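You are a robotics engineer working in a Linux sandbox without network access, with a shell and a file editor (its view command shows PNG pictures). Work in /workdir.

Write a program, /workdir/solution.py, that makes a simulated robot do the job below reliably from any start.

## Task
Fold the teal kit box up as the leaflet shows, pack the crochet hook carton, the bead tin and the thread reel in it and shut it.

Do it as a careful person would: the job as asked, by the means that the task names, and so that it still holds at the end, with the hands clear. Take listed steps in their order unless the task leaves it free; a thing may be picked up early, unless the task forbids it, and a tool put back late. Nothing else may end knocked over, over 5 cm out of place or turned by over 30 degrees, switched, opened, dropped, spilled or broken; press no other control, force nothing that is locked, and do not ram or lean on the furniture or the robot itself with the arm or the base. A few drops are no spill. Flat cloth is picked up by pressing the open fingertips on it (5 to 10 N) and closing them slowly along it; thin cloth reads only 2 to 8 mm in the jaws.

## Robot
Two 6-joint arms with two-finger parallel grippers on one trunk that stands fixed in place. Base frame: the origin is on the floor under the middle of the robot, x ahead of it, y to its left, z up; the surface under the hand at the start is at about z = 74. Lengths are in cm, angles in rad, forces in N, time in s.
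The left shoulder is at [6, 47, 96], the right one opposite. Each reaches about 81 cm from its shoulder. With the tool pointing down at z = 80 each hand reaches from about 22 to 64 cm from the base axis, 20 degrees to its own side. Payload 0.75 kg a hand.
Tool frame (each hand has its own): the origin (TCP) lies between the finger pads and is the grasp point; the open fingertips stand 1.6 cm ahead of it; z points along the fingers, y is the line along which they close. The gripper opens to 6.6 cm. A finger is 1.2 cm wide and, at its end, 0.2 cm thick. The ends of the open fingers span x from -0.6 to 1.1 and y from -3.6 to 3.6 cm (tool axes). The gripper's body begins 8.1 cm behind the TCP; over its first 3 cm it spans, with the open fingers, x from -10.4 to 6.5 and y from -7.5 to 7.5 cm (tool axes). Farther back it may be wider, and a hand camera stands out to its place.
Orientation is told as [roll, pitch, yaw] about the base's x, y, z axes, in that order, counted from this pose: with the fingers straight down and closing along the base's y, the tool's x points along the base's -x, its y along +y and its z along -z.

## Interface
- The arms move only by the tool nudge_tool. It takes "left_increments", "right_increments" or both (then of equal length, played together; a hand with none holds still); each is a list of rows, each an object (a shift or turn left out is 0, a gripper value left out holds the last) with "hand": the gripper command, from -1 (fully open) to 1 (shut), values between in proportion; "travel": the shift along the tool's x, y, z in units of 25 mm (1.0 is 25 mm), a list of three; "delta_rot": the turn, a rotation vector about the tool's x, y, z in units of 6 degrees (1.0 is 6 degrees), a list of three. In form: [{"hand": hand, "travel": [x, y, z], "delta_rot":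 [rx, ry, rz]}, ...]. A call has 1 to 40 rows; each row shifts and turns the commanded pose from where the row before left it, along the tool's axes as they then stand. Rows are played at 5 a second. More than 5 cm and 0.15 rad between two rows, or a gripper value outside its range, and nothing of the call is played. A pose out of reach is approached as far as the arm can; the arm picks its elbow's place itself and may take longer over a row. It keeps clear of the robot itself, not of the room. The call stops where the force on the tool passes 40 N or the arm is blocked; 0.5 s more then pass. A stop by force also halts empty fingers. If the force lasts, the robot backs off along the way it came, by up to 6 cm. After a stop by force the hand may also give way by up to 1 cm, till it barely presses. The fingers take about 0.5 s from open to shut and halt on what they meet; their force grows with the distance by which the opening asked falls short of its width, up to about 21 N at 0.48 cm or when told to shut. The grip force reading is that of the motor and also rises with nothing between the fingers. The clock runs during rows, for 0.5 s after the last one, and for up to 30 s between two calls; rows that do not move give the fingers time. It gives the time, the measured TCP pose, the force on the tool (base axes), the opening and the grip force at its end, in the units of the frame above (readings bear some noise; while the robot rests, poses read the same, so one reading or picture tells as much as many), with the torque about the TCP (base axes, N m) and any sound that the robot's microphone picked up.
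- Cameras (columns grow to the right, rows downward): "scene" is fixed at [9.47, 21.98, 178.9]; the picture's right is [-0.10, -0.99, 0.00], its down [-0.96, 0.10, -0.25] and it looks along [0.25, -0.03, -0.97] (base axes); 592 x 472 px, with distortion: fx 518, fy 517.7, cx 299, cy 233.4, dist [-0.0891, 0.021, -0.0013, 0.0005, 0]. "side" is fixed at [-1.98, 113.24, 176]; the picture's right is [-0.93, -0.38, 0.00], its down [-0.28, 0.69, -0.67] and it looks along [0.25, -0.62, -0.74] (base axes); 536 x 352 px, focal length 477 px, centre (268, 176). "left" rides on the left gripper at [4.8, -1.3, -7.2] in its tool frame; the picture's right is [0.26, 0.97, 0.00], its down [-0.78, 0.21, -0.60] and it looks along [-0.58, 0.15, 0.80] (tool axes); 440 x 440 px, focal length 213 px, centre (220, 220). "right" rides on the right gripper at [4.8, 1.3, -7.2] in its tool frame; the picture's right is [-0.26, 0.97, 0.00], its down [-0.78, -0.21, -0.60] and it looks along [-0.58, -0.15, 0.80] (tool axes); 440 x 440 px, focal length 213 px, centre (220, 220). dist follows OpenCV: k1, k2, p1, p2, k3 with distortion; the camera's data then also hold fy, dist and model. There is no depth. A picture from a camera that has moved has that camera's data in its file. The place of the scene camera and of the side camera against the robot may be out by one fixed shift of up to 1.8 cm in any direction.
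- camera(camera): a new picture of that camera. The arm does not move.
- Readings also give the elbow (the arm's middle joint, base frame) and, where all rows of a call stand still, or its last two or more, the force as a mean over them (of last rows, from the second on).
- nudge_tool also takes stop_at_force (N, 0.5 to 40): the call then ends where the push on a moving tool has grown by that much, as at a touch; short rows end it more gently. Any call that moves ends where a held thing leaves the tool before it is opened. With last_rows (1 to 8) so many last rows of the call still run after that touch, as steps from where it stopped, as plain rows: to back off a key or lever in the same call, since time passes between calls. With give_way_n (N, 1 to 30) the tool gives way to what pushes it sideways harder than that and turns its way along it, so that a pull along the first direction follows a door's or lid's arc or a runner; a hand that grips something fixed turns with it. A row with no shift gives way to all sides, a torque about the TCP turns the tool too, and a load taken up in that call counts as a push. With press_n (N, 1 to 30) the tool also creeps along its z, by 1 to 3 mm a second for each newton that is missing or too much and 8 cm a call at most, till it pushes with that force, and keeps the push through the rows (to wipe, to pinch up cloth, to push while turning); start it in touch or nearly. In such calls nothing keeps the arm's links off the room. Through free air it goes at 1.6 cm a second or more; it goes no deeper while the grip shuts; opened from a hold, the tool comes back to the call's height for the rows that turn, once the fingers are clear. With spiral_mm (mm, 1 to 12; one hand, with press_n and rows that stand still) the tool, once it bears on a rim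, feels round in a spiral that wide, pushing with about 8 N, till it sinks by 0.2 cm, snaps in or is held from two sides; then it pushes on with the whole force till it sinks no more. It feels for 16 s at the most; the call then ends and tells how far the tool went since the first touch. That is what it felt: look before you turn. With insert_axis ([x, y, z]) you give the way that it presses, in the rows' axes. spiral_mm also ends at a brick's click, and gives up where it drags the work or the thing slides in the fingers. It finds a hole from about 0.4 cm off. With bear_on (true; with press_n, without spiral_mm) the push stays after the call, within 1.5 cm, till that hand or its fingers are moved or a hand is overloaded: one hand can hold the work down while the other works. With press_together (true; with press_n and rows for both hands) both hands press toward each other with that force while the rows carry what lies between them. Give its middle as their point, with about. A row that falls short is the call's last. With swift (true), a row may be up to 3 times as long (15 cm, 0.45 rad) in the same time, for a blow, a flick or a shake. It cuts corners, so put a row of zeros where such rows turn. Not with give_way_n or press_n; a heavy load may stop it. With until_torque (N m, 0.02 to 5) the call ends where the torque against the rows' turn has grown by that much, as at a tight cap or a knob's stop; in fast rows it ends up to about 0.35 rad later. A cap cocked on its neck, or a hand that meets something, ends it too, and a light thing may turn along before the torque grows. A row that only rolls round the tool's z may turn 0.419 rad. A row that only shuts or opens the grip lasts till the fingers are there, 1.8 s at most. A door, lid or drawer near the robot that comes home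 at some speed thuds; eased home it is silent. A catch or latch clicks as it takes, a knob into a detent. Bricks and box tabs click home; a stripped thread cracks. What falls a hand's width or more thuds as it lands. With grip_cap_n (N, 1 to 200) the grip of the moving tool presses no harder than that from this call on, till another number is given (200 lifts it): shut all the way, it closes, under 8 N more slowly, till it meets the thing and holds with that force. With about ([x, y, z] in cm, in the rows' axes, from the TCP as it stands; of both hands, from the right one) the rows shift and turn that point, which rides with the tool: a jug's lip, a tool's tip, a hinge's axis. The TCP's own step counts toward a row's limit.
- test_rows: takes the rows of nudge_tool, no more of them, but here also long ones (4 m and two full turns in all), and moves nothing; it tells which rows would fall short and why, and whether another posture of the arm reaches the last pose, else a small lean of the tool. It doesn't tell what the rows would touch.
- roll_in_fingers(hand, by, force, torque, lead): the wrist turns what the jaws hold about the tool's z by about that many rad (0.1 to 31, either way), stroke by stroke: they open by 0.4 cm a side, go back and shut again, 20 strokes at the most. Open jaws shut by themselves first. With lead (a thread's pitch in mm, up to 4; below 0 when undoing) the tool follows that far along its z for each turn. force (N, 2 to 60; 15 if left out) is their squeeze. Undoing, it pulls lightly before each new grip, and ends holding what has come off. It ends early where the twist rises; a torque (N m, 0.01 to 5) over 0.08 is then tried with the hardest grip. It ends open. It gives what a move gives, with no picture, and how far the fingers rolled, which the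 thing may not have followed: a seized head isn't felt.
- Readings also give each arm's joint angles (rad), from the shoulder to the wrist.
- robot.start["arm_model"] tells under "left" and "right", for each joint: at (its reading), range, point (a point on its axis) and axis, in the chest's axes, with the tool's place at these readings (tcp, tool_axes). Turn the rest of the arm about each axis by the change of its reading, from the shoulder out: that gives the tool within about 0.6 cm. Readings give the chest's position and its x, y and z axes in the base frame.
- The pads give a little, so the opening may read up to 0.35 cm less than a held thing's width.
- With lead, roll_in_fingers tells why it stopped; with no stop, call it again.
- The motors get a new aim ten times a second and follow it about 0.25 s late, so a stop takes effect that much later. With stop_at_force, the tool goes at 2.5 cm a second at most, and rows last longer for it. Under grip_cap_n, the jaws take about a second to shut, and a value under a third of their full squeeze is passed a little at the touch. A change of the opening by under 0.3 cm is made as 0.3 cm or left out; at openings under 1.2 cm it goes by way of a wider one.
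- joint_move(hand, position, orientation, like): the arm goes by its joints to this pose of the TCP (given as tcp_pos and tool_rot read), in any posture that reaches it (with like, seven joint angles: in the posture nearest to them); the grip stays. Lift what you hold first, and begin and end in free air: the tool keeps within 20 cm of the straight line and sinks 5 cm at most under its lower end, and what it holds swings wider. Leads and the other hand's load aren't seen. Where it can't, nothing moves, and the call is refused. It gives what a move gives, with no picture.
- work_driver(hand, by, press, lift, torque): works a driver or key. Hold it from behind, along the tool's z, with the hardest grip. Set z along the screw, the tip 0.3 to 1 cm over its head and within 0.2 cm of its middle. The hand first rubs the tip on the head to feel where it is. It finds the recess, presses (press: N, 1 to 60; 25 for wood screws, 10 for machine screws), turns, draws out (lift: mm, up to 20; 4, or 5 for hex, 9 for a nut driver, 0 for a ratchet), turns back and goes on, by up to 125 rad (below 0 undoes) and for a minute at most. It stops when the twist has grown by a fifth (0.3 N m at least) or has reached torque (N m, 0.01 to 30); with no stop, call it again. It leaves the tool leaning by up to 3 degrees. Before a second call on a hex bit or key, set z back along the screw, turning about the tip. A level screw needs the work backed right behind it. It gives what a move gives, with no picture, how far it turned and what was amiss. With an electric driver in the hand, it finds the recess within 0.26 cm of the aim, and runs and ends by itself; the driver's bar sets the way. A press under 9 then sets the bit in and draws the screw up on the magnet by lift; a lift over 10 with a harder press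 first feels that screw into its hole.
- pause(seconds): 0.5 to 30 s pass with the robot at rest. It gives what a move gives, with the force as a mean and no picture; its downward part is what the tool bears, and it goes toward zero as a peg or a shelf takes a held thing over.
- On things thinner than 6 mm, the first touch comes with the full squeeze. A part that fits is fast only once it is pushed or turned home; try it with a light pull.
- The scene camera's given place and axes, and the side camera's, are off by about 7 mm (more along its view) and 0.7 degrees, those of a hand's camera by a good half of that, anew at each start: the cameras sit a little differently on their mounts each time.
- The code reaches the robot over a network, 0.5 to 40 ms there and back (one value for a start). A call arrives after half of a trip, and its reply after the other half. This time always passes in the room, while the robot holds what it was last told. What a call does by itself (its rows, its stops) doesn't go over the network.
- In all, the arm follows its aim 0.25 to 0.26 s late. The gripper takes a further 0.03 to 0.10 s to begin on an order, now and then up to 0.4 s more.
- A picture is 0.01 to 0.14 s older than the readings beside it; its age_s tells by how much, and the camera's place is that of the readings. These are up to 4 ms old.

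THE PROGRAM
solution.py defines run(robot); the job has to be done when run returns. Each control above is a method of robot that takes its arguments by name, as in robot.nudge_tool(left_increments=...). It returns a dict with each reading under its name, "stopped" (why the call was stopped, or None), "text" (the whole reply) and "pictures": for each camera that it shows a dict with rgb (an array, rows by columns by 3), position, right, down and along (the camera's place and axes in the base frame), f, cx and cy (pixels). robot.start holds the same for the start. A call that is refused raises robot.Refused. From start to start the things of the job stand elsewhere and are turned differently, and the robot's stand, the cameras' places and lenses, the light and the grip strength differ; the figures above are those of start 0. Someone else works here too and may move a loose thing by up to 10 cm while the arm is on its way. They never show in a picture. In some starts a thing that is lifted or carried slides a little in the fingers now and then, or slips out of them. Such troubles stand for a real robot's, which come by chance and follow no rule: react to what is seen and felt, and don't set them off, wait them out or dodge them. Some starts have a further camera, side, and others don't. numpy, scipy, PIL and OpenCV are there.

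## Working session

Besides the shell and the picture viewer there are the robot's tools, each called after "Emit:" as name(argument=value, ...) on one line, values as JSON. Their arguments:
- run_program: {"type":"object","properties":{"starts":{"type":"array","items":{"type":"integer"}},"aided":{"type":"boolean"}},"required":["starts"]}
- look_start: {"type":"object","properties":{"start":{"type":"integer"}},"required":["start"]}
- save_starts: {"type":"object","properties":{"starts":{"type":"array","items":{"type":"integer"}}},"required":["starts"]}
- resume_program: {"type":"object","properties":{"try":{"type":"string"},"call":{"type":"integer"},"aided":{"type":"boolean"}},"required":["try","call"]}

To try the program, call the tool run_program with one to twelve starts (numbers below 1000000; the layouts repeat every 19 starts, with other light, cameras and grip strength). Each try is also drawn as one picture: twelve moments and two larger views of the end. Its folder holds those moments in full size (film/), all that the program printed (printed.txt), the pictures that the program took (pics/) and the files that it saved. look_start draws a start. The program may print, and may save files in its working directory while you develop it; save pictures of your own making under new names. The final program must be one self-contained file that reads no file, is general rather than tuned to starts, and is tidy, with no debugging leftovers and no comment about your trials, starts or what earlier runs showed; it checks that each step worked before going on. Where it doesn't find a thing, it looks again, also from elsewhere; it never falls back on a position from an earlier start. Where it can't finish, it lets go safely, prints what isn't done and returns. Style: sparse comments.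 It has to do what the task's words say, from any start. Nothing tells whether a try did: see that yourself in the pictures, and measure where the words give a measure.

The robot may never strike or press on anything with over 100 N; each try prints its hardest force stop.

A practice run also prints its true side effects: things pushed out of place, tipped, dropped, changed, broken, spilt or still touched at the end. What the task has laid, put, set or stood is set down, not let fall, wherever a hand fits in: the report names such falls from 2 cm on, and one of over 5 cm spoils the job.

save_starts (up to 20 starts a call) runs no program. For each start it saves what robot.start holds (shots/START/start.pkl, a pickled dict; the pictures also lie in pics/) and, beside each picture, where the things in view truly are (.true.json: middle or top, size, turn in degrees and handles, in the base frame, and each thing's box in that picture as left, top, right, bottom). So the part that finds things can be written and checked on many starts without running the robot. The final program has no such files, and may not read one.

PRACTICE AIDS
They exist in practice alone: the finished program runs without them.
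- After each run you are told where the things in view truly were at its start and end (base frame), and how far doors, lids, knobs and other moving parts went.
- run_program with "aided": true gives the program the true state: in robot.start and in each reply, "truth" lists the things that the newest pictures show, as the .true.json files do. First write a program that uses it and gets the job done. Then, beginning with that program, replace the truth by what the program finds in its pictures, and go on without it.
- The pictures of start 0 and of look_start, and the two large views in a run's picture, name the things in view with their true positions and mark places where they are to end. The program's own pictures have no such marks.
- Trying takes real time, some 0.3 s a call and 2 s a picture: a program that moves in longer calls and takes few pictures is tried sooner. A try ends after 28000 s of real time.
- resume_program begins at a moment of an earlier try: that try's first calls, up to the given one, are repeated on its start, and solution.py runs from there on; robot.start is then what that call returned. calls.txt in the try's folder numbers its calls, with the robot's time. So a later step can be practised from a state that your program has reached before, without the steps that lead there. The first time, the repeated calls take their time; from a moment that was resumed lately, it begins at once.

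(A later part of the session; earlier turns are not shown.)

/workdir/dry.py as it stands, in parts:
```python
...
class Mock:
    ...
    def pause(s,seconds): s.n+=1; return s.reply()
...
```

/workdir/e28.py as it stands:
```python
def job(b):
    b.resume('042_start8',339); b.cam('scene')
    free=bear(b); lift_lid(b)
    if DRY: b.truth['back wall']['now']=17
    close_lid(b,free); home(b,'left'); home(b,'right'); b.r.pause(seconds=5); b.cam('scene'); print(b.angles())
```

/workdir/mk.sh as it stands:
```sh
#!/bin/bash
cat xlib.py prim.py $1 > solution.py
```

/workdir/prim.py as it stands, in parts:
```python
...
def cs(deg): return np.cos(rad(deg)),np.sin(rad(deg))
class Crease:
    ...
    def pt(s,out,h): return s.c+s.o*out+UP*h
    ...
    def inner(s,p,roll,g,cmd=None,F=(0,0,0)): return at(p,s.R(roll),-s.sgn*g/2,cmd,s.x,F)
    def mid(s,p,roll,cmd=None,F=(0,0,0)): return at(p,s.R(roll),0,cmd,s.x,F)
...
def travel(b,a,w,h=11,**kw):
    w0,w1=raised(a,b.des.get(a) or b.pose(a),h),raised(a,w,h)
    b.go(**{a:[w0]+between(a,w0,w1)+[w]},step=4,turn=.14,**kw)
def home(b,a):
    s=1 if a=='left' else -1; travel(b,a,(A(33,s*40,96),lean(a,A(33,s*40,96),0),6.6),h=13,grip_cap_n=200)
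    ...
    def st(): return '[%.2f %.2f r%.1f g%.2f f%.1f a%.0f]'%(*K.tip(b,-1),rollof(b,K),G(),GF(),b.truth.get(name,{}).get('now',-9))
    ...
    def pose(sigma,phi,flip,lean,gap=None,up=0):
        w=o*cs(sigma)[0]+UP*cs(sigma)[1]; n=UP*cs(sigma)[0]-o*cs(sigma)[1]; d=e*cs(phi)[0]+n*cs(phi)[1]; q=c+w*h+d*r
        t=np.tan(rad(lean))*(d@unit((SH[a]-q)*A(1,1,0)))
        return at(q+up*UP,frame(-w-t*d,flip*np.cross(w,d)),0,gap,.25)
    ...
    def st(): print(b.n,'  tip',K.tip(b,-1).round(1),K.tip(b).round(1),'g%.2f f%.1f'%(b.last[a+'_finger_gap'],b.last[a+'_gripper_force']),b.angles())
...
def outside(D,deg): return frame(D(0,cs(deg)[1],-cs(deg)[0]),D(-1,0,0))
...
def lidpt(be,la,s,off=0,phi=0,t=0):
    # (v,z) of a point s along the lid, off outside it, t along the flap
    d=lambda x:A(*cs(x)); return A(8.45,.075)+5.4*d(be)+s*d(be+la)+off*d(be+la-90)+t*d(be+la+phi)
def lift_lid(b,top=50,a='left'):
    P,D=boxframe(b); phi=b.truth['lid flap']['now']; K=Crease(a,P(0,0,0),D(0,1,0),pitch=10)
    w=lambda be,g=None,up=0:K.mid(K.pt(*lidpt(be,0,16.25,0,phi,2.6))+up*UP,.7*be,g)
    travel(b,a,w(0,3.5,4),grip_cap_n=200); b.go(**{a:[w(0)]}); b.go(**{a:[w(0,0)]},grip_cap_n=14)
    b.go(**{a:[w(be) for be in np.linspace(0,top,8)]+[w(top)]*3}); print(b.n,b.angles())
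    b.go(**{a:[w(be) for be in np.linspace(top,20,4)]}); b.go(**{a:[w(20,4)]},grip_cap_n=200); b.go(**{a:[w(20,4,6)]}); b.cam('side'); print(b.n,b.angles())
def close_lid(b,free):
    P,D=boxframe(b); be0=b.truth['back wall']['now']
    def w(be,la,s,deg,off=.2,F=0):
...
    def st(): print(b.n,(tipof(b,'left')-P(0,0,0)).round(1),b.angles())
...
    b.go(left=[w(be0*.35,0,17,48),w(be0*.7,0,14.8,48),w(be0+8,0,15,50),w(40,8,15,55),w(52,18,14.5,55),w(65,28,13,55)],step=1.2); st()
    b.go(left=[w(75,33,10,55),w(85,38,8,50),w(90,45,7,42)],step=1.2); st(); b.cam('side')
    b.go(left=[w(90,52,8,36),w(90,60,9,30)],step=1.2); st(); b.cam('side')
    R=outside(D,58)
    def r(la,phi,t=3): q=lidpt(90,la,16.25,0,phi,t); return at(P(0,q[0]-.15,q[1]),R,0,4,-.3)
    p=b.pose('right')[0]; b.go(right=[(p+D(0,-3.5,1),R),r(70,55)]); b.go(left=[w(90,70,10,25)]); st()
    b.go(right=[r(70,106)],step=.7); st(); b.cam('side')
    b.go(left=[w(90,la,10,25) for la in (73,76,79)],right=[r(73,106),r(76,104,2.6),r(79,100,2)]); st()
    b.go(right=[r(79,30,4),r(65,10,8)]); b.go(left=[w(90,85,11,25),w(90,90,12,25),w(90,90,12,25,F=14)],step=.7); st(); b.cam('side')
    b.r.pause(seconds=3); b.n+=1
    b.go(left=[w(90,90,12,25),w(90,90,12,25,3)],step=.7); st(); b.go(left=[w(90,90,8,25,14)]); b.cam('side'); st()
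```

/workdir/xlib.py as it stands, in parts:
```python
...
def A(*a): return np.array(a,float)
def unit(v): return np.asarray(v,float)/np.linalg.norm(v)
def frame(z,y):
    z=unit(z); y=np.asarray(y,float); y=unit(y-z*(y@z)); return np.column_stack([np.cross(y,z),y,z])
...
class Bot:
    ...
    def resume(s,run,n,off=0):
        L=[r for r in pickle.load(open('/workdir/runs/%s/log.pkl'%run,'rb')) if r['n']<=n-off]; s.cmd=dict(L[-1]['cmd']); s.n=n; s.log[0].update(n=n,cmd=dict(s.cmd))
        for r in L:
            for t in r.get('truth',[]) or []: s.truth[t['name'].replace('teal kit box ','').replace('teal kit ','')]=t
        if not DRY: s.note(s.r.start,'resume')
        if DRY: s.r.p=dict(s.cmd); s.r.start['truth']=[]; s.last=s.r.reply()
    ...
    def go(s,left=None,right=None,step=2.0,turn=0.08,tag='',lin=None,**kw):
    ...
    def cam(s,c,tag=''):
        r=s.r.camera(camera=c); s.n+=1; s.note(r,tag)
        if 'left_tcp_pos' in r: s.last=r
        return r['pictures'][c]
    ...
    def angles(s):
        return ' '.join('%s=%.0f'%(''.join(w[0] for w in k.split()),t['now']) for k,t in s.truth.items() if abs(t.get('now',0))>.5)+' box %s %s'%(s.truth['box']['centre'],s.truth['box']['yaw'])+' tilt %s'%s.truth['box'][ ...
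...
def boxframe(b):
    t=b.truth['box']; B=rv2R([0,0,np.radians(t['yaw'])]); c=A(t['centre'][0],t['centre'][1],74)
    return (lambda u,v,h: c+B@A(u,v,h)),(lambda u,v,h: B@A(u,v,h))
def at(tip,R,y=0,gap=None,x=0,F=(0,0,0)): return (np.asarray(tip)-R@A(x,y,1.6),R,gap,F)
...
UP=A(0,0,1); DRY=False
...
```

Emit:
resume_program(try="042_start8", call=339, aided=true)

```text
start 8: the program crashed; ended at 628 s after 11 calls; force stops 1, the hardest at 40 N; side effects: kit box roll is still touched; picture: runs/043_start8/film.png
truly, at the start (base frame, cm): teal kit box middle [44.6, 20.3, 74.1], turned 4.0 degrees; crochet hook carton middle [44.6, -14.8, 74.8], turned -8.0 degrees; teal kit box inside top [44.6, 20.4, 74.2], turned 4.0 degrees; bead tin middle [28.6, -8.7, 74.9], turned -98.0 degrees; thread reel middle [32.6, -1.0, 74.9], turned -67.0 degrees; teal kit box left side middle [33.3, 19.5, 74.1], turned to -0.0 degrees (shut 90.0, open 0.0); teal kit box left front ear middle [34.2, 8.3, 74.1], turned to -0.0 degrees (shut 90.0, open 0.0); teal kit box front wall middle [45.5, 9.2, 74.1], turned to -0.0 degrees (shut 90.0, open 0.0); teal kit box left back ear middle [32.5, 30.5, 74.1], turned to 0.0 degrees (shut 90.0, open 0.0); teal kit box wall top middle [45.7, 6.3, 74.1], turned to -0.0 degrees (shut 90.0, open 0.0); teal kit box inner wall middle [45.9, 3.4, 74.1], turned to -0.0 degrees (shut 90.0, open 0.0); teal kit box back wall middle [43.7, 31.5, 74.1], turned to -0.0 degrees (shut 90.0, open 0.0); teal kit box right side middle [55.9, 21.2, 74.1], turned to -0.0 degrees (shut 90.0, open 0.0); teal kit box right front ear middle [56.7, 10.1, 74.1], turned to -0.0 degrees (shut 90.0, open 0.0); teal kit box left lid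 wing middle [32.5, 41.8, 74.1], turned to 0.0 degrees (shut 90.0, open 0.0); teal kit box right back ear middle [55.0, 32.3, 74.1], turned to 0.0 degrees (shut 90.0, open 0.0)
truly, at the end (base frame, cm): teal kit box middle [39.9, -1.5, 74.1], turned 6.0 degrees; crochet hook carton middle [50.0, -26.6, 74.8], turned -8.0 degrees; teal kit box inside top [39.8, -1.4, 74.2], turned 6.0 degrees; bead tin middle [28.7, -28.4, 74.9], turned -97.0 degrees; thread reel middle [51.7, -13.5, 74.9], turned -69.0 degrees; teal kit box wall top middle [40.7, -9.6, 79.5], turned to 96.4 degrees (shut 90.0, open 0.0); teal kit box front wall middle [40.7, -9.9, 76.8], turned to 90.5 degrees (shut 90.0, open 0.0); teal kit box inner wall middle [40.7, -9.4, 76.8], turned to 83.5 degrees (shut 90.0, open 0.0); teal kit box left front ear middle [35.0, -10.2, 76.8], turned to 90.4 degrees (shut 90.0, open 0.0); teal kit box lid flap middle [36.8, 28.0, 80.3], turned to 81.2 degrees (shut 90.0, open 0.0); teal kit box left side middle [31.3, -2.4, 76.8], turned to 89.8 degrees (shut 90.0, open 0.0); teal kit box right side middle [48.4, -0.6, 76.8], turned to 89.8 degrees (shut 90.0, open 0.0); teal kit box right lid wing middle [45.8, 20.9, 78.6], turned to 91.1 degrees (shut 90.0, open 0.0); teal kit box lid middle [37.6, 20.2, 76.5], turned to 2.7 degrees (shut 90.0, open 0.0); teal kit box left lid wing middle [29.3, 19.2, 78.6], turned to 86.8 degrees (shut 90.0, open 0.0); teal kit box left back ear middle [33.3, 5.9, 76.8], turned to 93.4 degrees (shut 90.0, open 0.0)
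truly, parts that move: teal kit box left side turns from 90 (shut) to 0 (open) degrees: -0 at the start, -0 to 89.9 on the way, 89.8 at the end; teal kit box left front ear turns from 90 (shut) to 0 (open) degrees: -0 at the start, -0 to 90.5 on the way, 90.4 at the end; teal kit box front wall turns from 90 (shut) to 0 (open) degrees: -0 at the start, -0 to 90.6 on the way, 90.5 at the end; teal kit box left back ear turns from 90 (shut) to 0 (open) degrees: 0 at the start, -13.2 to 172 on the way, 93.4 at the end; teal kit box wall top turns from 90 (shut) to 0 (open) degrees: -0 at the start, -0 to 98 on the way, 96.4 at the end; teal kit box inner wall turns from 90 (shut) to 0 (open) degrees: -0 at the start, -0 to 90.9 on the way, 83.5 at the end; teal kit box back wall turns from 90 (shut) to 0 (open) degrees: -0 at the start, -3.7 to -0 on the way, 0 at the end; teal kit box right side turns from 90 (shut) to 0 (open) degrees: -0 at the start, -0 to 89.9 on the way, 89.8 at the end
342 bear [ 0.24 -0.4   0.75] [1.3, -9.9, 33.3] lf=81 llw=87 rlw=91 wt=96 lfe=90 fw=91 iw=83 lbe=93 ls=90 rs=90 rbe=90 rfe=90 box [39.8, -1.6, 74.1] 6.0 tilt 0
346 lf=71 llw=87 l=11 rlw=91 wt=96 lfe=90 fw=90 iw=83 lbe=93 ls=90 rs=90 rbe=90 rfe=90 box [39.9, -1.5, 74.1] 6.0 tilt 0
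350 lf=81 llw=87 l=3 rlw=91 wt=96 lfe=90 fw=90 iw=84 lbe=93 ls=90 rs=90 rbe=90 rfe=90 box [39.9, -1.5, 74.1] 6.0 tilt 0
Traceback (most recent call last):
  File "solution.py", line 127, in run
    try: job(b)
         ~~~^^^
  File "solution.py", line 354, in job
    close_lid(b,free); home(b,'left'); home(b,'right'); b.r.pause(seconds=5); b.cam('scene'); print(b.angles())
    ~~~~~~~~~^^^^^^^^
  File "solution.py", line 338, in close_lid
    travel(b,'left',w(be0*.35,0,21,48),grip_cap_n=200)
    ~~~~~~^^^^^^^^^^^^^^^^^^^^^^^^^^^^^^^^^^^^^^^^^^^^
  File "solution.py", line 182, in travel
    b.go(**{a:[w0]+between(a,w0,w1)+[w]},step=4,turn=.14,**kw)
    ~~~~^^^^^^^^^^^^^^^^^^^^^^^^^^^^^^^^^^^^^^^^^^^^^^^^^^^^^^
  File "solution.py", line 105, in go
    if j is None or j[1]>1.21 or j[4]<.15 or j[4]>2.15 or abs(j[5])>3.0: raise RuntimeError('unreachable %s %s %s'%(a,q,j))
                                                                         ^^^^^^^^^^^^^^^^^^^^^^^^^^^^^^^^^^^^^^^^^^^^^^^^^^
RuntimeError: unreachable left [35.72087898 34.44121172 74.72266552] [ 0.0480288   0.57181594  2.28116027 -1.8383863   0.81007565  3.02309841
 25.27754209]
```

```bash
cd /workdir && python3 - <<'E'
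s=open('prim.py').read()
s=s.replace("q=lidpt(be,la,s,off); d=unit(D(.3,-1,0)); R=frame(d*cs(deg)[1]-UP*cs(deg)[0],np.cross(UP,d)); return at(P(0,*q),R,0,0,-.3 if be+la<180-deg else .8,-F*UP)","return K.mid(K.pt(*lidpt(be,la,s,off)),-deg,0,-F*UP)")
s=s.replace("P,D=boxframe(b); be0=b.truth['back wall']['now']","P,D=boxframe(b); be0=15; K=Crease('left',P(0,0,0),D(0,1,0))")
s=s.replace("w(be0*.35,0,21,48)","w(5,0,21,42)").replace("w(be0*.35,0,17,48),w(be0*.7,0,14.8,48),w(be0+8,0,15,50)","w(5,0,17,42),w(10,0,15.3,44),w(25,0,15.3,48)")
s=s.replace("def lift_lid(b,top=50","def lift_lid(b,top=65").replace("+up*UP,.7*be,g)","+up*UP,min(.8*be,42),g)").replace("D(0,1,0),pitch=10)","D(0,1,0),pitch=20)")
open('prim.py','w').write(s)
E
./mk.sh e28.py; python3 dry.py 8 -v| grep -v "box\|p0"| cut -c1-100
```

```text
   [2] clear 99.0 low 6.6 r d42 q6 0.9..1.2 q7 -2.3..-0.0
   [3] clear 99.0 low 4.6 r d42 q6 0.9..0.9 q7 -2.4..-2.3
   [4] clear 99.0 low 4.6 l d34 q6 0.5..1.2 q7 -1.2..0.0
   [5] clear 99.0 low 4.6 l d31 q6 0.4..0.4 q7 -1.4..-1.3
   [6] clear 99.0 low 4.6 l d31 q6 0.4..0.4 q7 -1.4..-1.4
   [7] clear 99.0 low 4.6 l d57 q6 0.4..1.9 q7 -1.4..-0.9
   [8] clear 99.0 low 4.6 l d57 q6 0.9..1.9 q7 -1.2..-0.9
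   [9] clear 99.0 low 4.6 l d37 q6 0.9..0.9 q7 -1.2..-1.2
   [10] clear 99.0 low 4.6 l d39 q6 1.0..1.1 q7 -1.2..-1.1
   [12] clear 99.0 low 3.4 l d41 q6 0.8..1.2 q7 -1.1..1.1
   [13] clear 99.0 low 3.1 l d38 q6 0.7..0.9 q7 0.4..1.0
   [14] clear 10.7 low 4.6 l d45 q6 0.5..0.7 q7 -0.1..0.4
   [16] clear 8.0 low 4.6 l d50 q6 0.6..0.7 q7 -0.7..-0.3
   [18] clear 8.6 low 4.8 r d42 q6 0.9..0.9 q7 -2.4..-2.3
   [19] clear 8.5 low 7.7 l d53 q6 0.8..0.8 q7 -0.8..-0.7
   [20] clear 6.4 low 6.4 r d42 q6 0.9..0.9 q7 -2.3..-2.3
   [22] clear 6.4 low 5.0 l d53 q6 0.8..0.8 q7 -0.8..-0.8 r d42 q6 0.9..0.9 q7 -2.4..-2.3
   [23] clear 8.2 low 5.3 r d41 q6 0.9..1.0 q7 -2.4..-2.2
   [24] clear 7.6 low 10.2 l d55 q6 0.8..0.8 q7 -0.8..-0.8
   [27] clear 7.6 low 10.2 l d55 q6 0.8..0.9 q7 -0.9..-0.8
   [28] clear 10.5 low 12.8 l d55 q6 0.9..1.1 q7 -0.9..-0.9
   [30] clear 99.0 low 12.8 l d54 q6 1.0..1.2 q7 -0.9..0.0
   [31] clear 99.0 low 12.8 r d40 q6 1.0..1.2 q7 -2.2..0.0
time 53.50000000000001 calls 33
```

Emit:
resume_program(try="042_start8", call=339, aided=true)

```text
start 8: the program ran to its end; ended at 672 s after 33 calls; force stops 0; side effects: none; picture: runs/044_start8/film.png
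truly, at the start (base frame, cm): teal kit box middle [44.6, 20.3, 74.1], turned 4.0 degrees; crochet hook carton middle [44.6, -14.8, 74.8], turned -8.0 degrees; teal kit box inside top [44.6, 20.4, 74.2], turned 4.0 degrees; bead tin middle [28.6, -8.7, 74.9], turned -98.0 degrees; thread reel middle [32.6, -1.0, 74.9], turned -67.0 degrees; teal kit box left side middle [33.3, 19.5, 74.1], turned to -0.0 degrees (shut 90.0, open 0.0); teal kit box left front ear middle [34.2, 8.3, 74.1], turned to -0.0 degrees (shut 90.0, open 0.0); teal kit box front wall middle [45.5, 9.2, 74.1], turned to -0.0 degrees (shut 90.0, open 0.0); teal kit box left back ear middle [32.5, 30.5, 74.1], turned to 0.0 degrees (shut 90.0, open 0.0); teal kit box wall top middle [45.7, 6.3, 74.1], turned to -0.0 degrees (shut 90.0, open 0.0); teal kit box inner wall middle [45.9, 3.4, 74.1], turned to -0.0 degrees (shut 90.0, open 0.0); teal kit box back wall middle [43.7, 31.5, 74.1], turned to -0.0 degrees (shut 90.0, open 0.0); teal kit box right side middle [55.9, 21.2, 74.1], turned to -0.0 degrees (shut 90.0, open 0.0); teal kit box right front ear middle [56.7, 10.1, 74.1], turned to -0.0 degrees (shut 90.0, open 0.0); teal kit box left lid wing middle [32.5, 41.8, 74.1], turned to 0.0 degrees (shut 90.0, open 0.0); teal kit box right back ear middle [55.0, 32.3, 74.1], turned to 0.0 degrees (shut 90.0, open 0.0)
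truly, at the end (base frame, cm): teal kit box middle [40.2, -7.0, 74.1], turned 4.0 degrees; crochet hook carton middle [50.0, -26.6, 74.8], turned -8.0 degrees; bead tin middle [28.7, -28.4, 74.9], turned -97.0 degrees; thread reel middle [51.9, -13.6, 74.9], turned -69.0 degrees; teal kit box lid flap middle [40.7, -13.7, 89.3], turned to -0.1 degrees (shut 90.0, open 0.0); teal kit box front wall middle [40.9, -15.4, 76.8], turned to 89.5 degrees (shut 90.0, open 0.0); teal kit box inner wall middle [40.8, -14.9, 76.8], turned to 83.8 degrees (shut 90.0, open 0.0); teal kit box left lid wing middle [31.9, -7.0, 82.2], turned to 88.2 degrees (shut 90.0, open 0.0); small bead cup middle [44.0, -68.5, 75.3], turned -90.0 degrees; teal kit box lid middle [40.1, -4.9, 83.8], turned to 63.2 degrees (shut 90.0, open 0.0); teal kit box right lid wing middle [48.4, -5.7, 82.2], turned to 90.8 degrees (shut 90.0, open 0.0); kit box leaflet middle [70.6, 29.2, 87.3], turned -87.0 degrees; teal kit box right side middle [48.8, -6.3, 76.8], turned to 89.8 degrees (shut 90.0, open 0.0); lime thread cone middle [49.0, -77.0, 79.9], turned -90.0 degrees; teal kit box back wall middle [39.6, 1.7, 76.8], turned to 84.8 degrees (shut 90.0, open 0.0); cone seat middle [40.0, -78.0, 75.1], turned -90.0 degrees
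truly, parts that move: teal kit box left side turns from 90 (shut) to 0 (open) degrees: -0 at the start, -0 to 89.8 on the way, 89.8 at the end; teal kit box left front ear turns from 90 (shut) to 0 (open) degrees: -0 at the start, -0 to -0 on the way, -0 at the end; teal kit box front wall turns from 90 (shut) to 0 (open) degrees: -0 at the start, -0 to 90.6 on the way, 89.5 at the end; teal kit box left back ear turns from 90 (shut) to 0 (open) degrees: 0 at the start, 0 to 93.4 on the way, 89.4 at the end; teal kit box wall top turns from 90 (shut) to 0 (open) degrees: -0 at the start, -0 to 96.4 on the way, 95.5 at the end; teal kit box inner wall turns from 90 (shut) to 0 (open) degrees: -0 at the start, -0 to 83.8 on the way, 83.8 at the end; teal kit box back wall turns from 90 (shut) to 0 (open) degrees: -0 at the start, -0.1 to 90.5 on the way, 84.8 at the end; teal kit box right side turns from 90 (shut) to 0 (open) degrees: -0 at the start, -0 to 89.8 on the way, 89.8 at the end
342 bear [ 0.27 -0.39  0.74] [1.2, -10.0, 33.4] lf=81 llw=87 rlw=91 wt=96 fw=91 iw=83 lbe=93 rbe=90 ls=90 rs=90 lfe=90 rfe=90 box [39.8, -1.6, 74.1] 6.0 tilt 0
346 lf=63 llw=87 l=12 rlw=91 wt=96 fw=90 iw=83 lbe=93 rbe=90 ls=90 rs=90 lfe=90 rfe=90 box [39.9, -1.5, 74.1] 6.0 tilt 0
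350 lf=82 llw=87 l=5 rlw=91 wt=96 fw=90 iw=84 lbe=93 rbe=90 ls=90 rs=90 lfe=90 rfe=90 box [39.9, -1.5, 74.1] 6.0 tilt 0
352 [-0.8 10.3 18. ] lf=81 llw=87 l=23 rlw=91 wt=96 fw=90 iw=84 bw=69 lbe=93 rbe=90 ls=90 rs=90 lfe=90 rfe=90 box [39.8, -1.5, 74.1] 6.0 tilt 0
353 [-0.2  3.6 10.9] lf=81 llw=87 l=43 rlw=91 wt=96 fw=90 iw=84 bw=90 lbe=93 rbe=90 ls=90 rs=90 lfe=90 rfe=90 box [39.8, -1.5, 74.1] 6.0 tilt 0
355 [ 0.1  0.9 10.5] lf=81 llw=88 l=57 rlw=91 wt=96 fw=90 iw=84 bw=90 lbe=93 rbe=90 ls=90 rs=90 lfe=90 rfe=90 box [39.8, -1.5, 74.1] 6.0 tilt 0
358 [ 0.4 -0.8  9.8] lf=84 llw=88 l=57 rlw=91 wt=96 fw=90 iw=84 bw=90 lbe=93 rbe=90 ls=90 rs=90 lfe=90 rfe=90 box [40.2, -4.5, 74.1] 5.0 tilt 0
359 [ 0.4 -0.9  9.7] lf=110 llw=88 l=58 rlw=91 wt=96 fw=90 iw=84 bw=90 lbe=93 rbe=90 ls=90 rs=90 lfe=90 rfe=90 box [40.2, -4.5, 74.1] 5.0 tilt 0
361 [ 0.5 -1.5  8.7] lf=117 llw=88 l=66 rlw=91 wt=96 fw=90 iw=84 bw=90 lbe=93 rbe=90 ls=90 rs=90 lfe=90 rfe=90 box [40.2, -4.7, 74.1] 4.0 tilt 0
363 [ 0.3 -2.9  5.5] lf=-58 llw=88 l=94 rlw=91 wt=96 fw=90 iw=84 bw=88 lbe=90 rbe=90 ls=90 rs=90 lfe=90 rfe=90 box [40.2, -6.5, 74.1] 4.0 tilt 0
366 [ 0.2 -3.6  8.6] lf=-6 llw=88 l=75 rlw=91 wt=96 fw=90 iw=84 bw=86 lbe=89 rbe=89 ls=90 rs=90 lfe=90 rfe=90 box [40.2, -7.0, 74.1] 4.0 tilt 0
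368 [ 0.1  0.8 19.6] lf=-5 llw=88 l=74 rlw=91 wt=96 fw=90 iw=84 bw=86 lbe=89 rbe=89 ls=90 rs=90 lfe=90 rfe=90 box [40.2, -7.0, 74.1] 4.0 tilt 0
llw=88 l=63 rlw=91 wt=96 fw=90 iw=84 bw=85 lbe=89 rbe=89 ls=90 rs=90 lfe=90 rfe=90 box [40.2, -7.0, 74.1] 4.0 tilt 0
```

View /workdir/runs/044_start8/film.png

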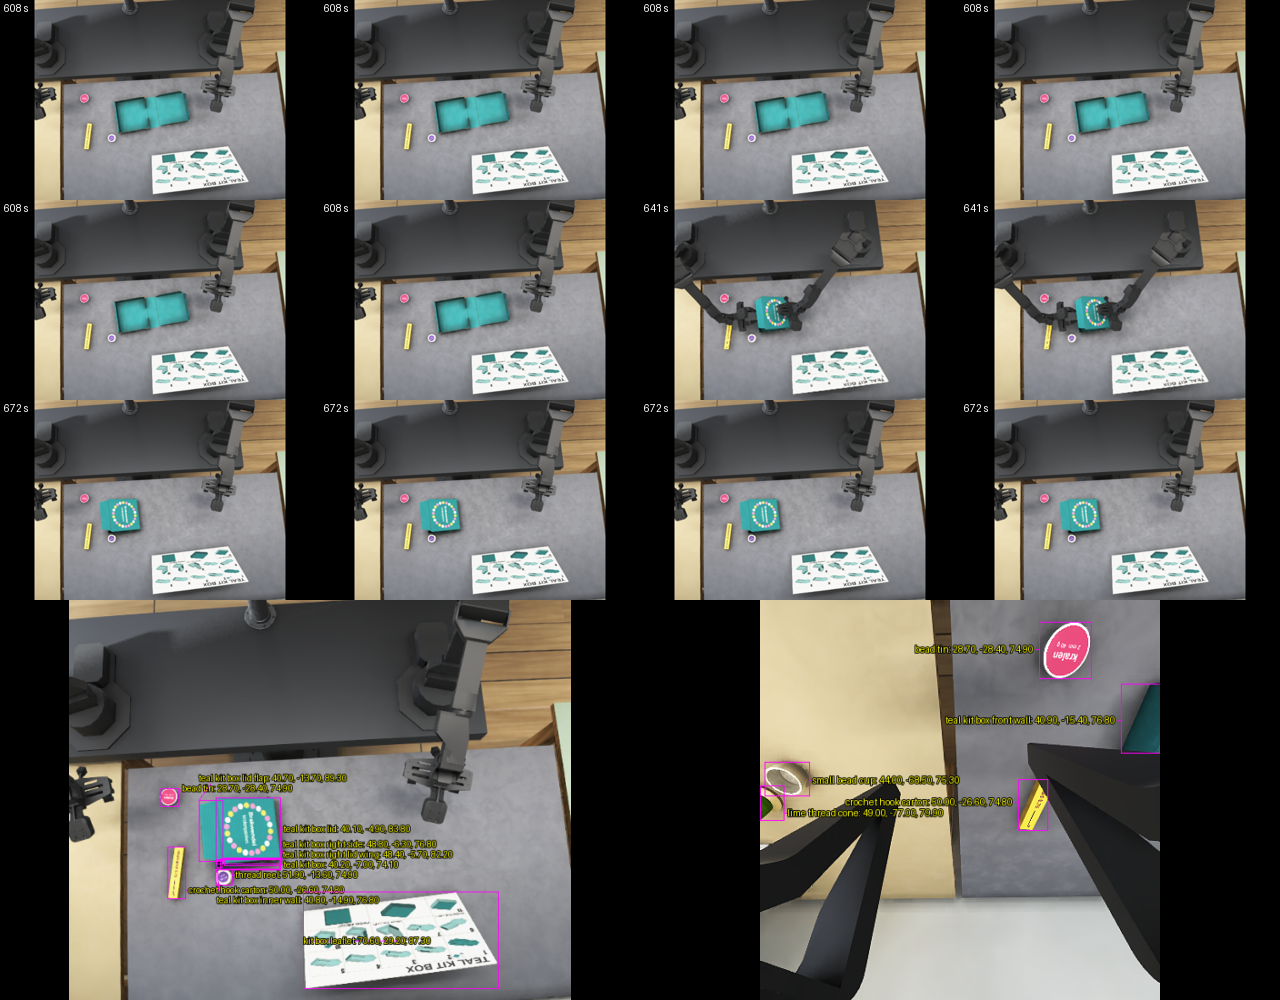

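```bash
cd /workdir
python3 - <<'E'
s=open('prim.py').read()
i=s.index("    b.go(left=[w(75,33,10,55)")
s=s[:i]+'''    def astride(la,F=0,back=0):
        q=lidpt(90,la,5,.15); d=A(8.65+back,3.7)-q; g=min(6.6,np.hypot(*d)); return K.inner(K.pt(*q),np.degrees(np.arctan2(d[1],d[0])),g,g,-F*UP)
    b.go(left=[w(75,32,10,55),w(84,36,7,55),w(90,42,5,55),astride(45,back=.7),astride(52),astride(57)],step=1.2); st()
    R=outside(D,58)
    def r(la,phi,t=3): q=lidpt(90,la,16.25,0,phi,t); return at(P(0,q[0]-.15,q[1]),R,0,4,-.3)
    p=b.pose('right')[0]; b.go(right=[(p+D(0,-4.5,.5),R),r(68,25,5.5)]); st(); b.go(left=[astride(63),astride(68)]); st()
    b.go(right=[r(68,f) for f in (50,70,90,110)],step=.7); st(); b.cam('right')
    b.go(left=[astride(la) for la in (71,74,77,80)],right=[r(71,110),r(74,108,2.8),r(77,106,2.3),r(80,104,1.6)]); st()
    b.go(right=[r(80,20,3),r(70,10,7)]); st(); b.go(left=[astride(85),astride(90),astride(90,14)],step=.7); st(); b.cam('side')
    b.r.pause(seconds=3); b.n+=1
    w0=astride(90); b.go(left=[w0,(w0[0]+D(0,2,3),w0[1])],step=.7); st(); b.go(left=[(w0[0]+D(0,4,9),w0[1])]); b.cam('side'); st()
'''
s=s.replace("    travel(b,'left',w(5,0,21,42),grip_cap_n=200)\n    b.go(left=[w(5,0,17,42)","    if free: travel(b,'left',w(5,0,21,42),grip_cap_n=200)\n    if free: b.go(left=[w(5,0,17,42)")
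open('prim.py','w').write(s)
E
cat > e29.py <<'E'
def job(b):
    b.resume('044_start8',352)
    close_lid(b,None); home(b,'left'); home(b,'right'); b.r.pause(seconds=20); b.cam('scene'); print(b.angles())
E
./mk.sh e29.py; python3 dry.py 8 -v| grep -v "box\|p0"| cut -c1-100
```

```text
   [1] clear 99.0 low 2.0 l d41 q6 0.5..0.7 q7 0.4..0.7
   [2] clear 99.0 low 1.6 r d41 q6 0.9..1.0 q7 -2.6..-2.3
   [3] clear 99.0 low 6.6 l d43 q6 0.5..0.5 q7 0.0..0.4
   [4] clear 10.7 low 7.0 r d42 q6 0.9..1.0 q7 -2.3..-2.3
   [6] clear 10.7 low 5.1 l d46 q6 0.5..0.6 q7 -0.4..-0.1 r d42 q6 0.9..0.9 q7 -2.4..-2.3
   [7] clear 99.0 low 5.6 r d41 q6 0.9..1.0 q7 -2.4..-2.3
   [8] clear 99.0 low 9.5 l d48 q6 0.6..0.7 q7 -0.7..-0.6
   [11] clear 99.0 low 10.1 l d48 q6 0.7..0.7 q7 -0.7..-0.7
   [12] clear 99.0 low 10.6 l d46 q6 0.8..0.9 q7 -0.7..-0.7
   [14] clear 99.0 low 10.6 l d46 q6 0.9..1.2 q7 -0.7..-0.0
   [15] clear 99.0 low 10.8 r d40 q6 1.0..1.2 q7 -2.3..0.0
time 24.5 calls 17
```

Emit:
resume_program(try="044_start8", call=352, aided=true)

```text
start 8: the program ran to its end; ended at 688 s after 17 calls; force stops 0; side effects: none; picture: runs/045_start8/film.png
truly, at the start (base frame, cm): teal kit box middle [44.6, 20.3, 74.1], turned 4.0 degrees; crochet hook carton middle [44.6, -14.8, 74.8], turned -8.0 degrees; teal kit box inside top [44.6, 20.4, 74.2], turned 4.0 degrees; bead tin middle [28.6, -8.7, 74.9], turned -98.0 degrees; thread reel middle [32.6, -1.0, 74.9], turned -67.0 degrees; teal kit box left side middle [33.3, 19.5, 74.1], turned to -0.0 degrees (shut 90.0, open 0.0); teal kit box left front ear middle [34.2, 8.3, 74.1], turned to -0.0 degrees (shut 90.0, open 0.0); teal kit box front wall middle [45.5, 9.2, 74.1], turned to -0.0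 degrees (shut 90.0, open 0.0); teal kit box left back ear middle [32.5, 30.5, 74.1], turned to 0.0 degrees (shut 90.0, open 0.0); teal kit box wall top middle [45.7, 6.3, 74.1], turned to -0.0 degrees (shut 90.0, open 0.0); teal kit box inner wall middle [45.9, 3.4, 74.1], turned to -0.0 degrees (shut 90.0, open 0.0); teal kit box back wall middle [43.7, 31.5, 74.1], turned to -0.0 degrees (shut 90.0, open 0.0); teal kit box right side middle [55.9, 21.2, 74.1], turned to -0.0 degrees (shut 90.0, open 0.0); teal kit box right front ear middle [56.7, 10.1, 74.1], turned to -0.0 degrees (shut 90.0, open 0.0); teal kit box left lid wing middle [32.5, 41.8, 74.1], turned to 0.0 degrees (shut 90.0, open 0.0); teal kit box right back ear middle [55.0, 32.3, 74.1], turned to 0.0 degrees (shut 90.0, open 0.0)
truly, at the end (base frame, cm): teal kit box middle [40.8, -12.1, 74.1], turned 4.0 degrees; crochet hook carton middle [50.0, -26.6, 74.8], turned -8.0 degrees; teal kit box inside top [40.8, -12.0, 74.2], turned 4.0 degrees; bead tin middle [28.7, -28.4, 74.9], turned -97.0 degrees; thread reel middle [51.7, -13.6, 74.9], turned -68.0 degrees; teal kit box wall top middle [41.4, -20.3, 79.5], turned to 95.6 degrees (shut 90.0, open 0.0); teal kit box front wall middle [41.4, -20.6, 76.8], turned to 89.5 degrees (shut 90.0, open 0.0); teal kit box inner wall middle [41.3, -20.0, 76.8], turned to 83.7 degrees (shut 90.0, open 0.0); teal kit box left side middle [32.2, -12.7, 76.8], turned to 89.7 degrees (shut 90.0, open 0.0); teal kit box lid flap middle [39.5, 6.7, 92.9], turned to 80.6 degrees (shut 90.0, open 0.0); small bead cup middle [44.0, -68.5, 75.3], turned -90.0 degrees; teal kit box right side middle [49.4, -11.5, 76.8], turned to 89.8 degrees (shut 90.0,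 open 0.0); teal kit box lid middle [39.6, 4.6, 84.3], turned to 26.2 degrees (shut 90.0, open 0.0); teal kit box left lid wing middle [31.4, 2.3, 85.7], turned to 88.0 degrees (shut 90.0, open 0.0); teal kit box left back ear middle [34.5, -4.5, 76.8], turned to 93.9 degrees (shut 90.0, open 0.0); kit box leaflet middle [70.6, 29.2, 87.3], turned -87.0 degrees
truly, parts that move: teal kit box left side turns from 90 (shut) to 0 (open) degrees: -0 at the start, -0 to 89.8 on the way, 89.7 at the end; teal kit box left front ear turns from 90 (shut) to 0 (open) degrees: -0 at the start, -0 to -0 on the way, -0 at the end; teal kit box front wall turns from 90 (shut) to 0 (open) degrees: -0 at the start, -0 to 90.6 on the way, 89.5 at the end; teal kit box left back ear turns from 90 (shut) to 0 (open) degrees: 0 at the start, 0 to 104.8 on the way, 93.9 at the end; teal kit box wall top turns from 90 (shut) to 0 (open) degrees: -0 at the start, -0 to 96.4 on the way, 95.6 at the end; teal kit box inner wall turns from 90 (shut) to 0 (open) degrees: -0 at the start, -0 to 83.7 on the way, 83.7 at the end; teal kit box back wall turns from 90 (shut) to 0 (open) degrees: -0 at the start, -0.1 to 90.9 on the way, 35.3 at the end; teal kit box right side turns from 90 (shut) to 0 (open) degrees: -0 at the start, -0 to 89.8 on the way, 89.8 at the end
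353 [-0.4  5.9  8.4] wt=96 fw=90 iw=84 lf=81 l=61 rlw=91 llw=88 ls=90 rs=90 bw=91 rbe=104 lbe=105 box [39.8, -1.5, 74.1] 6.0 tilt 0
354 [0.  6.  8.4] wt=96 fw=90 iw=84 lf=81 l=31 rlw=91 llw=88 ls=90 rs=90 bw=49 rbe=91 lbe=94 box [40.6, -11.1, 74.1] 4.0 tilt 0
355 [-0.3  6.   6.7] wt=96 fw=90 iw=84 lf=81 l=30 rlw=91 llw=88 ls=90 rs=90 bw=45 rbe=91 lbe=94 box [40.7, -11.8, 74.1] 5.0 tilt 0
356 [-0.3  6.   6.7] wt=96 fw=90 iw=84 lf=81 l=30 rlw=91 llw=88 ls=90 rs=90 bw=45 rbe=91 lbe=94 box [40.7, -11.8, 74.1] 5.0 tilt 0
358 [-0.5  6.   5.4] wt=96 fw=90 iw=84 lf=81 l=32 rlw=91 llw=88 ls=90 rs=90 bw=49 rbe=91 lbe=94 box [40.7, -11.8, 74.1] 5.0 tilt 0
359 [-0.5  6.   5.4] wt=96 fw=90 iw=84 lf=81 l=32 rlw=91 llw=88 ls=90 rs=90 bw=49 rbe=91 lbe=94 box [40.7, -11.8, 74.1] 5.0 tilt 0
360 [-1.5  7.6  2.5] wt=96 fw=90 iw=84 lf=81 l=32 rlw=91 llw=88 ls=90 rs=90 bw=50 rbe=91 lbe=94 box [40.7, -11.8, 74.1] 5.0 tilt 0
363 [-0.7  8.3  7.5] wt=96 fw=90 iw=84 lf=81 l=31 rlw=91 llw=88 ls=90 rs=90 bw=48 rbe=91 lbe=94 box [40.8, -12.1, 74.1] 4.0 tilt 0
365 [-0.9 10.1 13.6] wt=96 fw=90 iw=84 lf=81 l=29 rlw=91 llw=88 ls=90 rs=90 bw=42 rbe=91 lbe=94 box [40.8, -12.1, 74.1] 4.0 tilt 0
wt=96 fw=90 iw=84 lf=81 l=26 rlw=91 llw=88 ls=90 rs=90 bw=35 rbe=91 lbe=94 box [40.8, -12.1, 74.1] 4.0 tilt 0
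```

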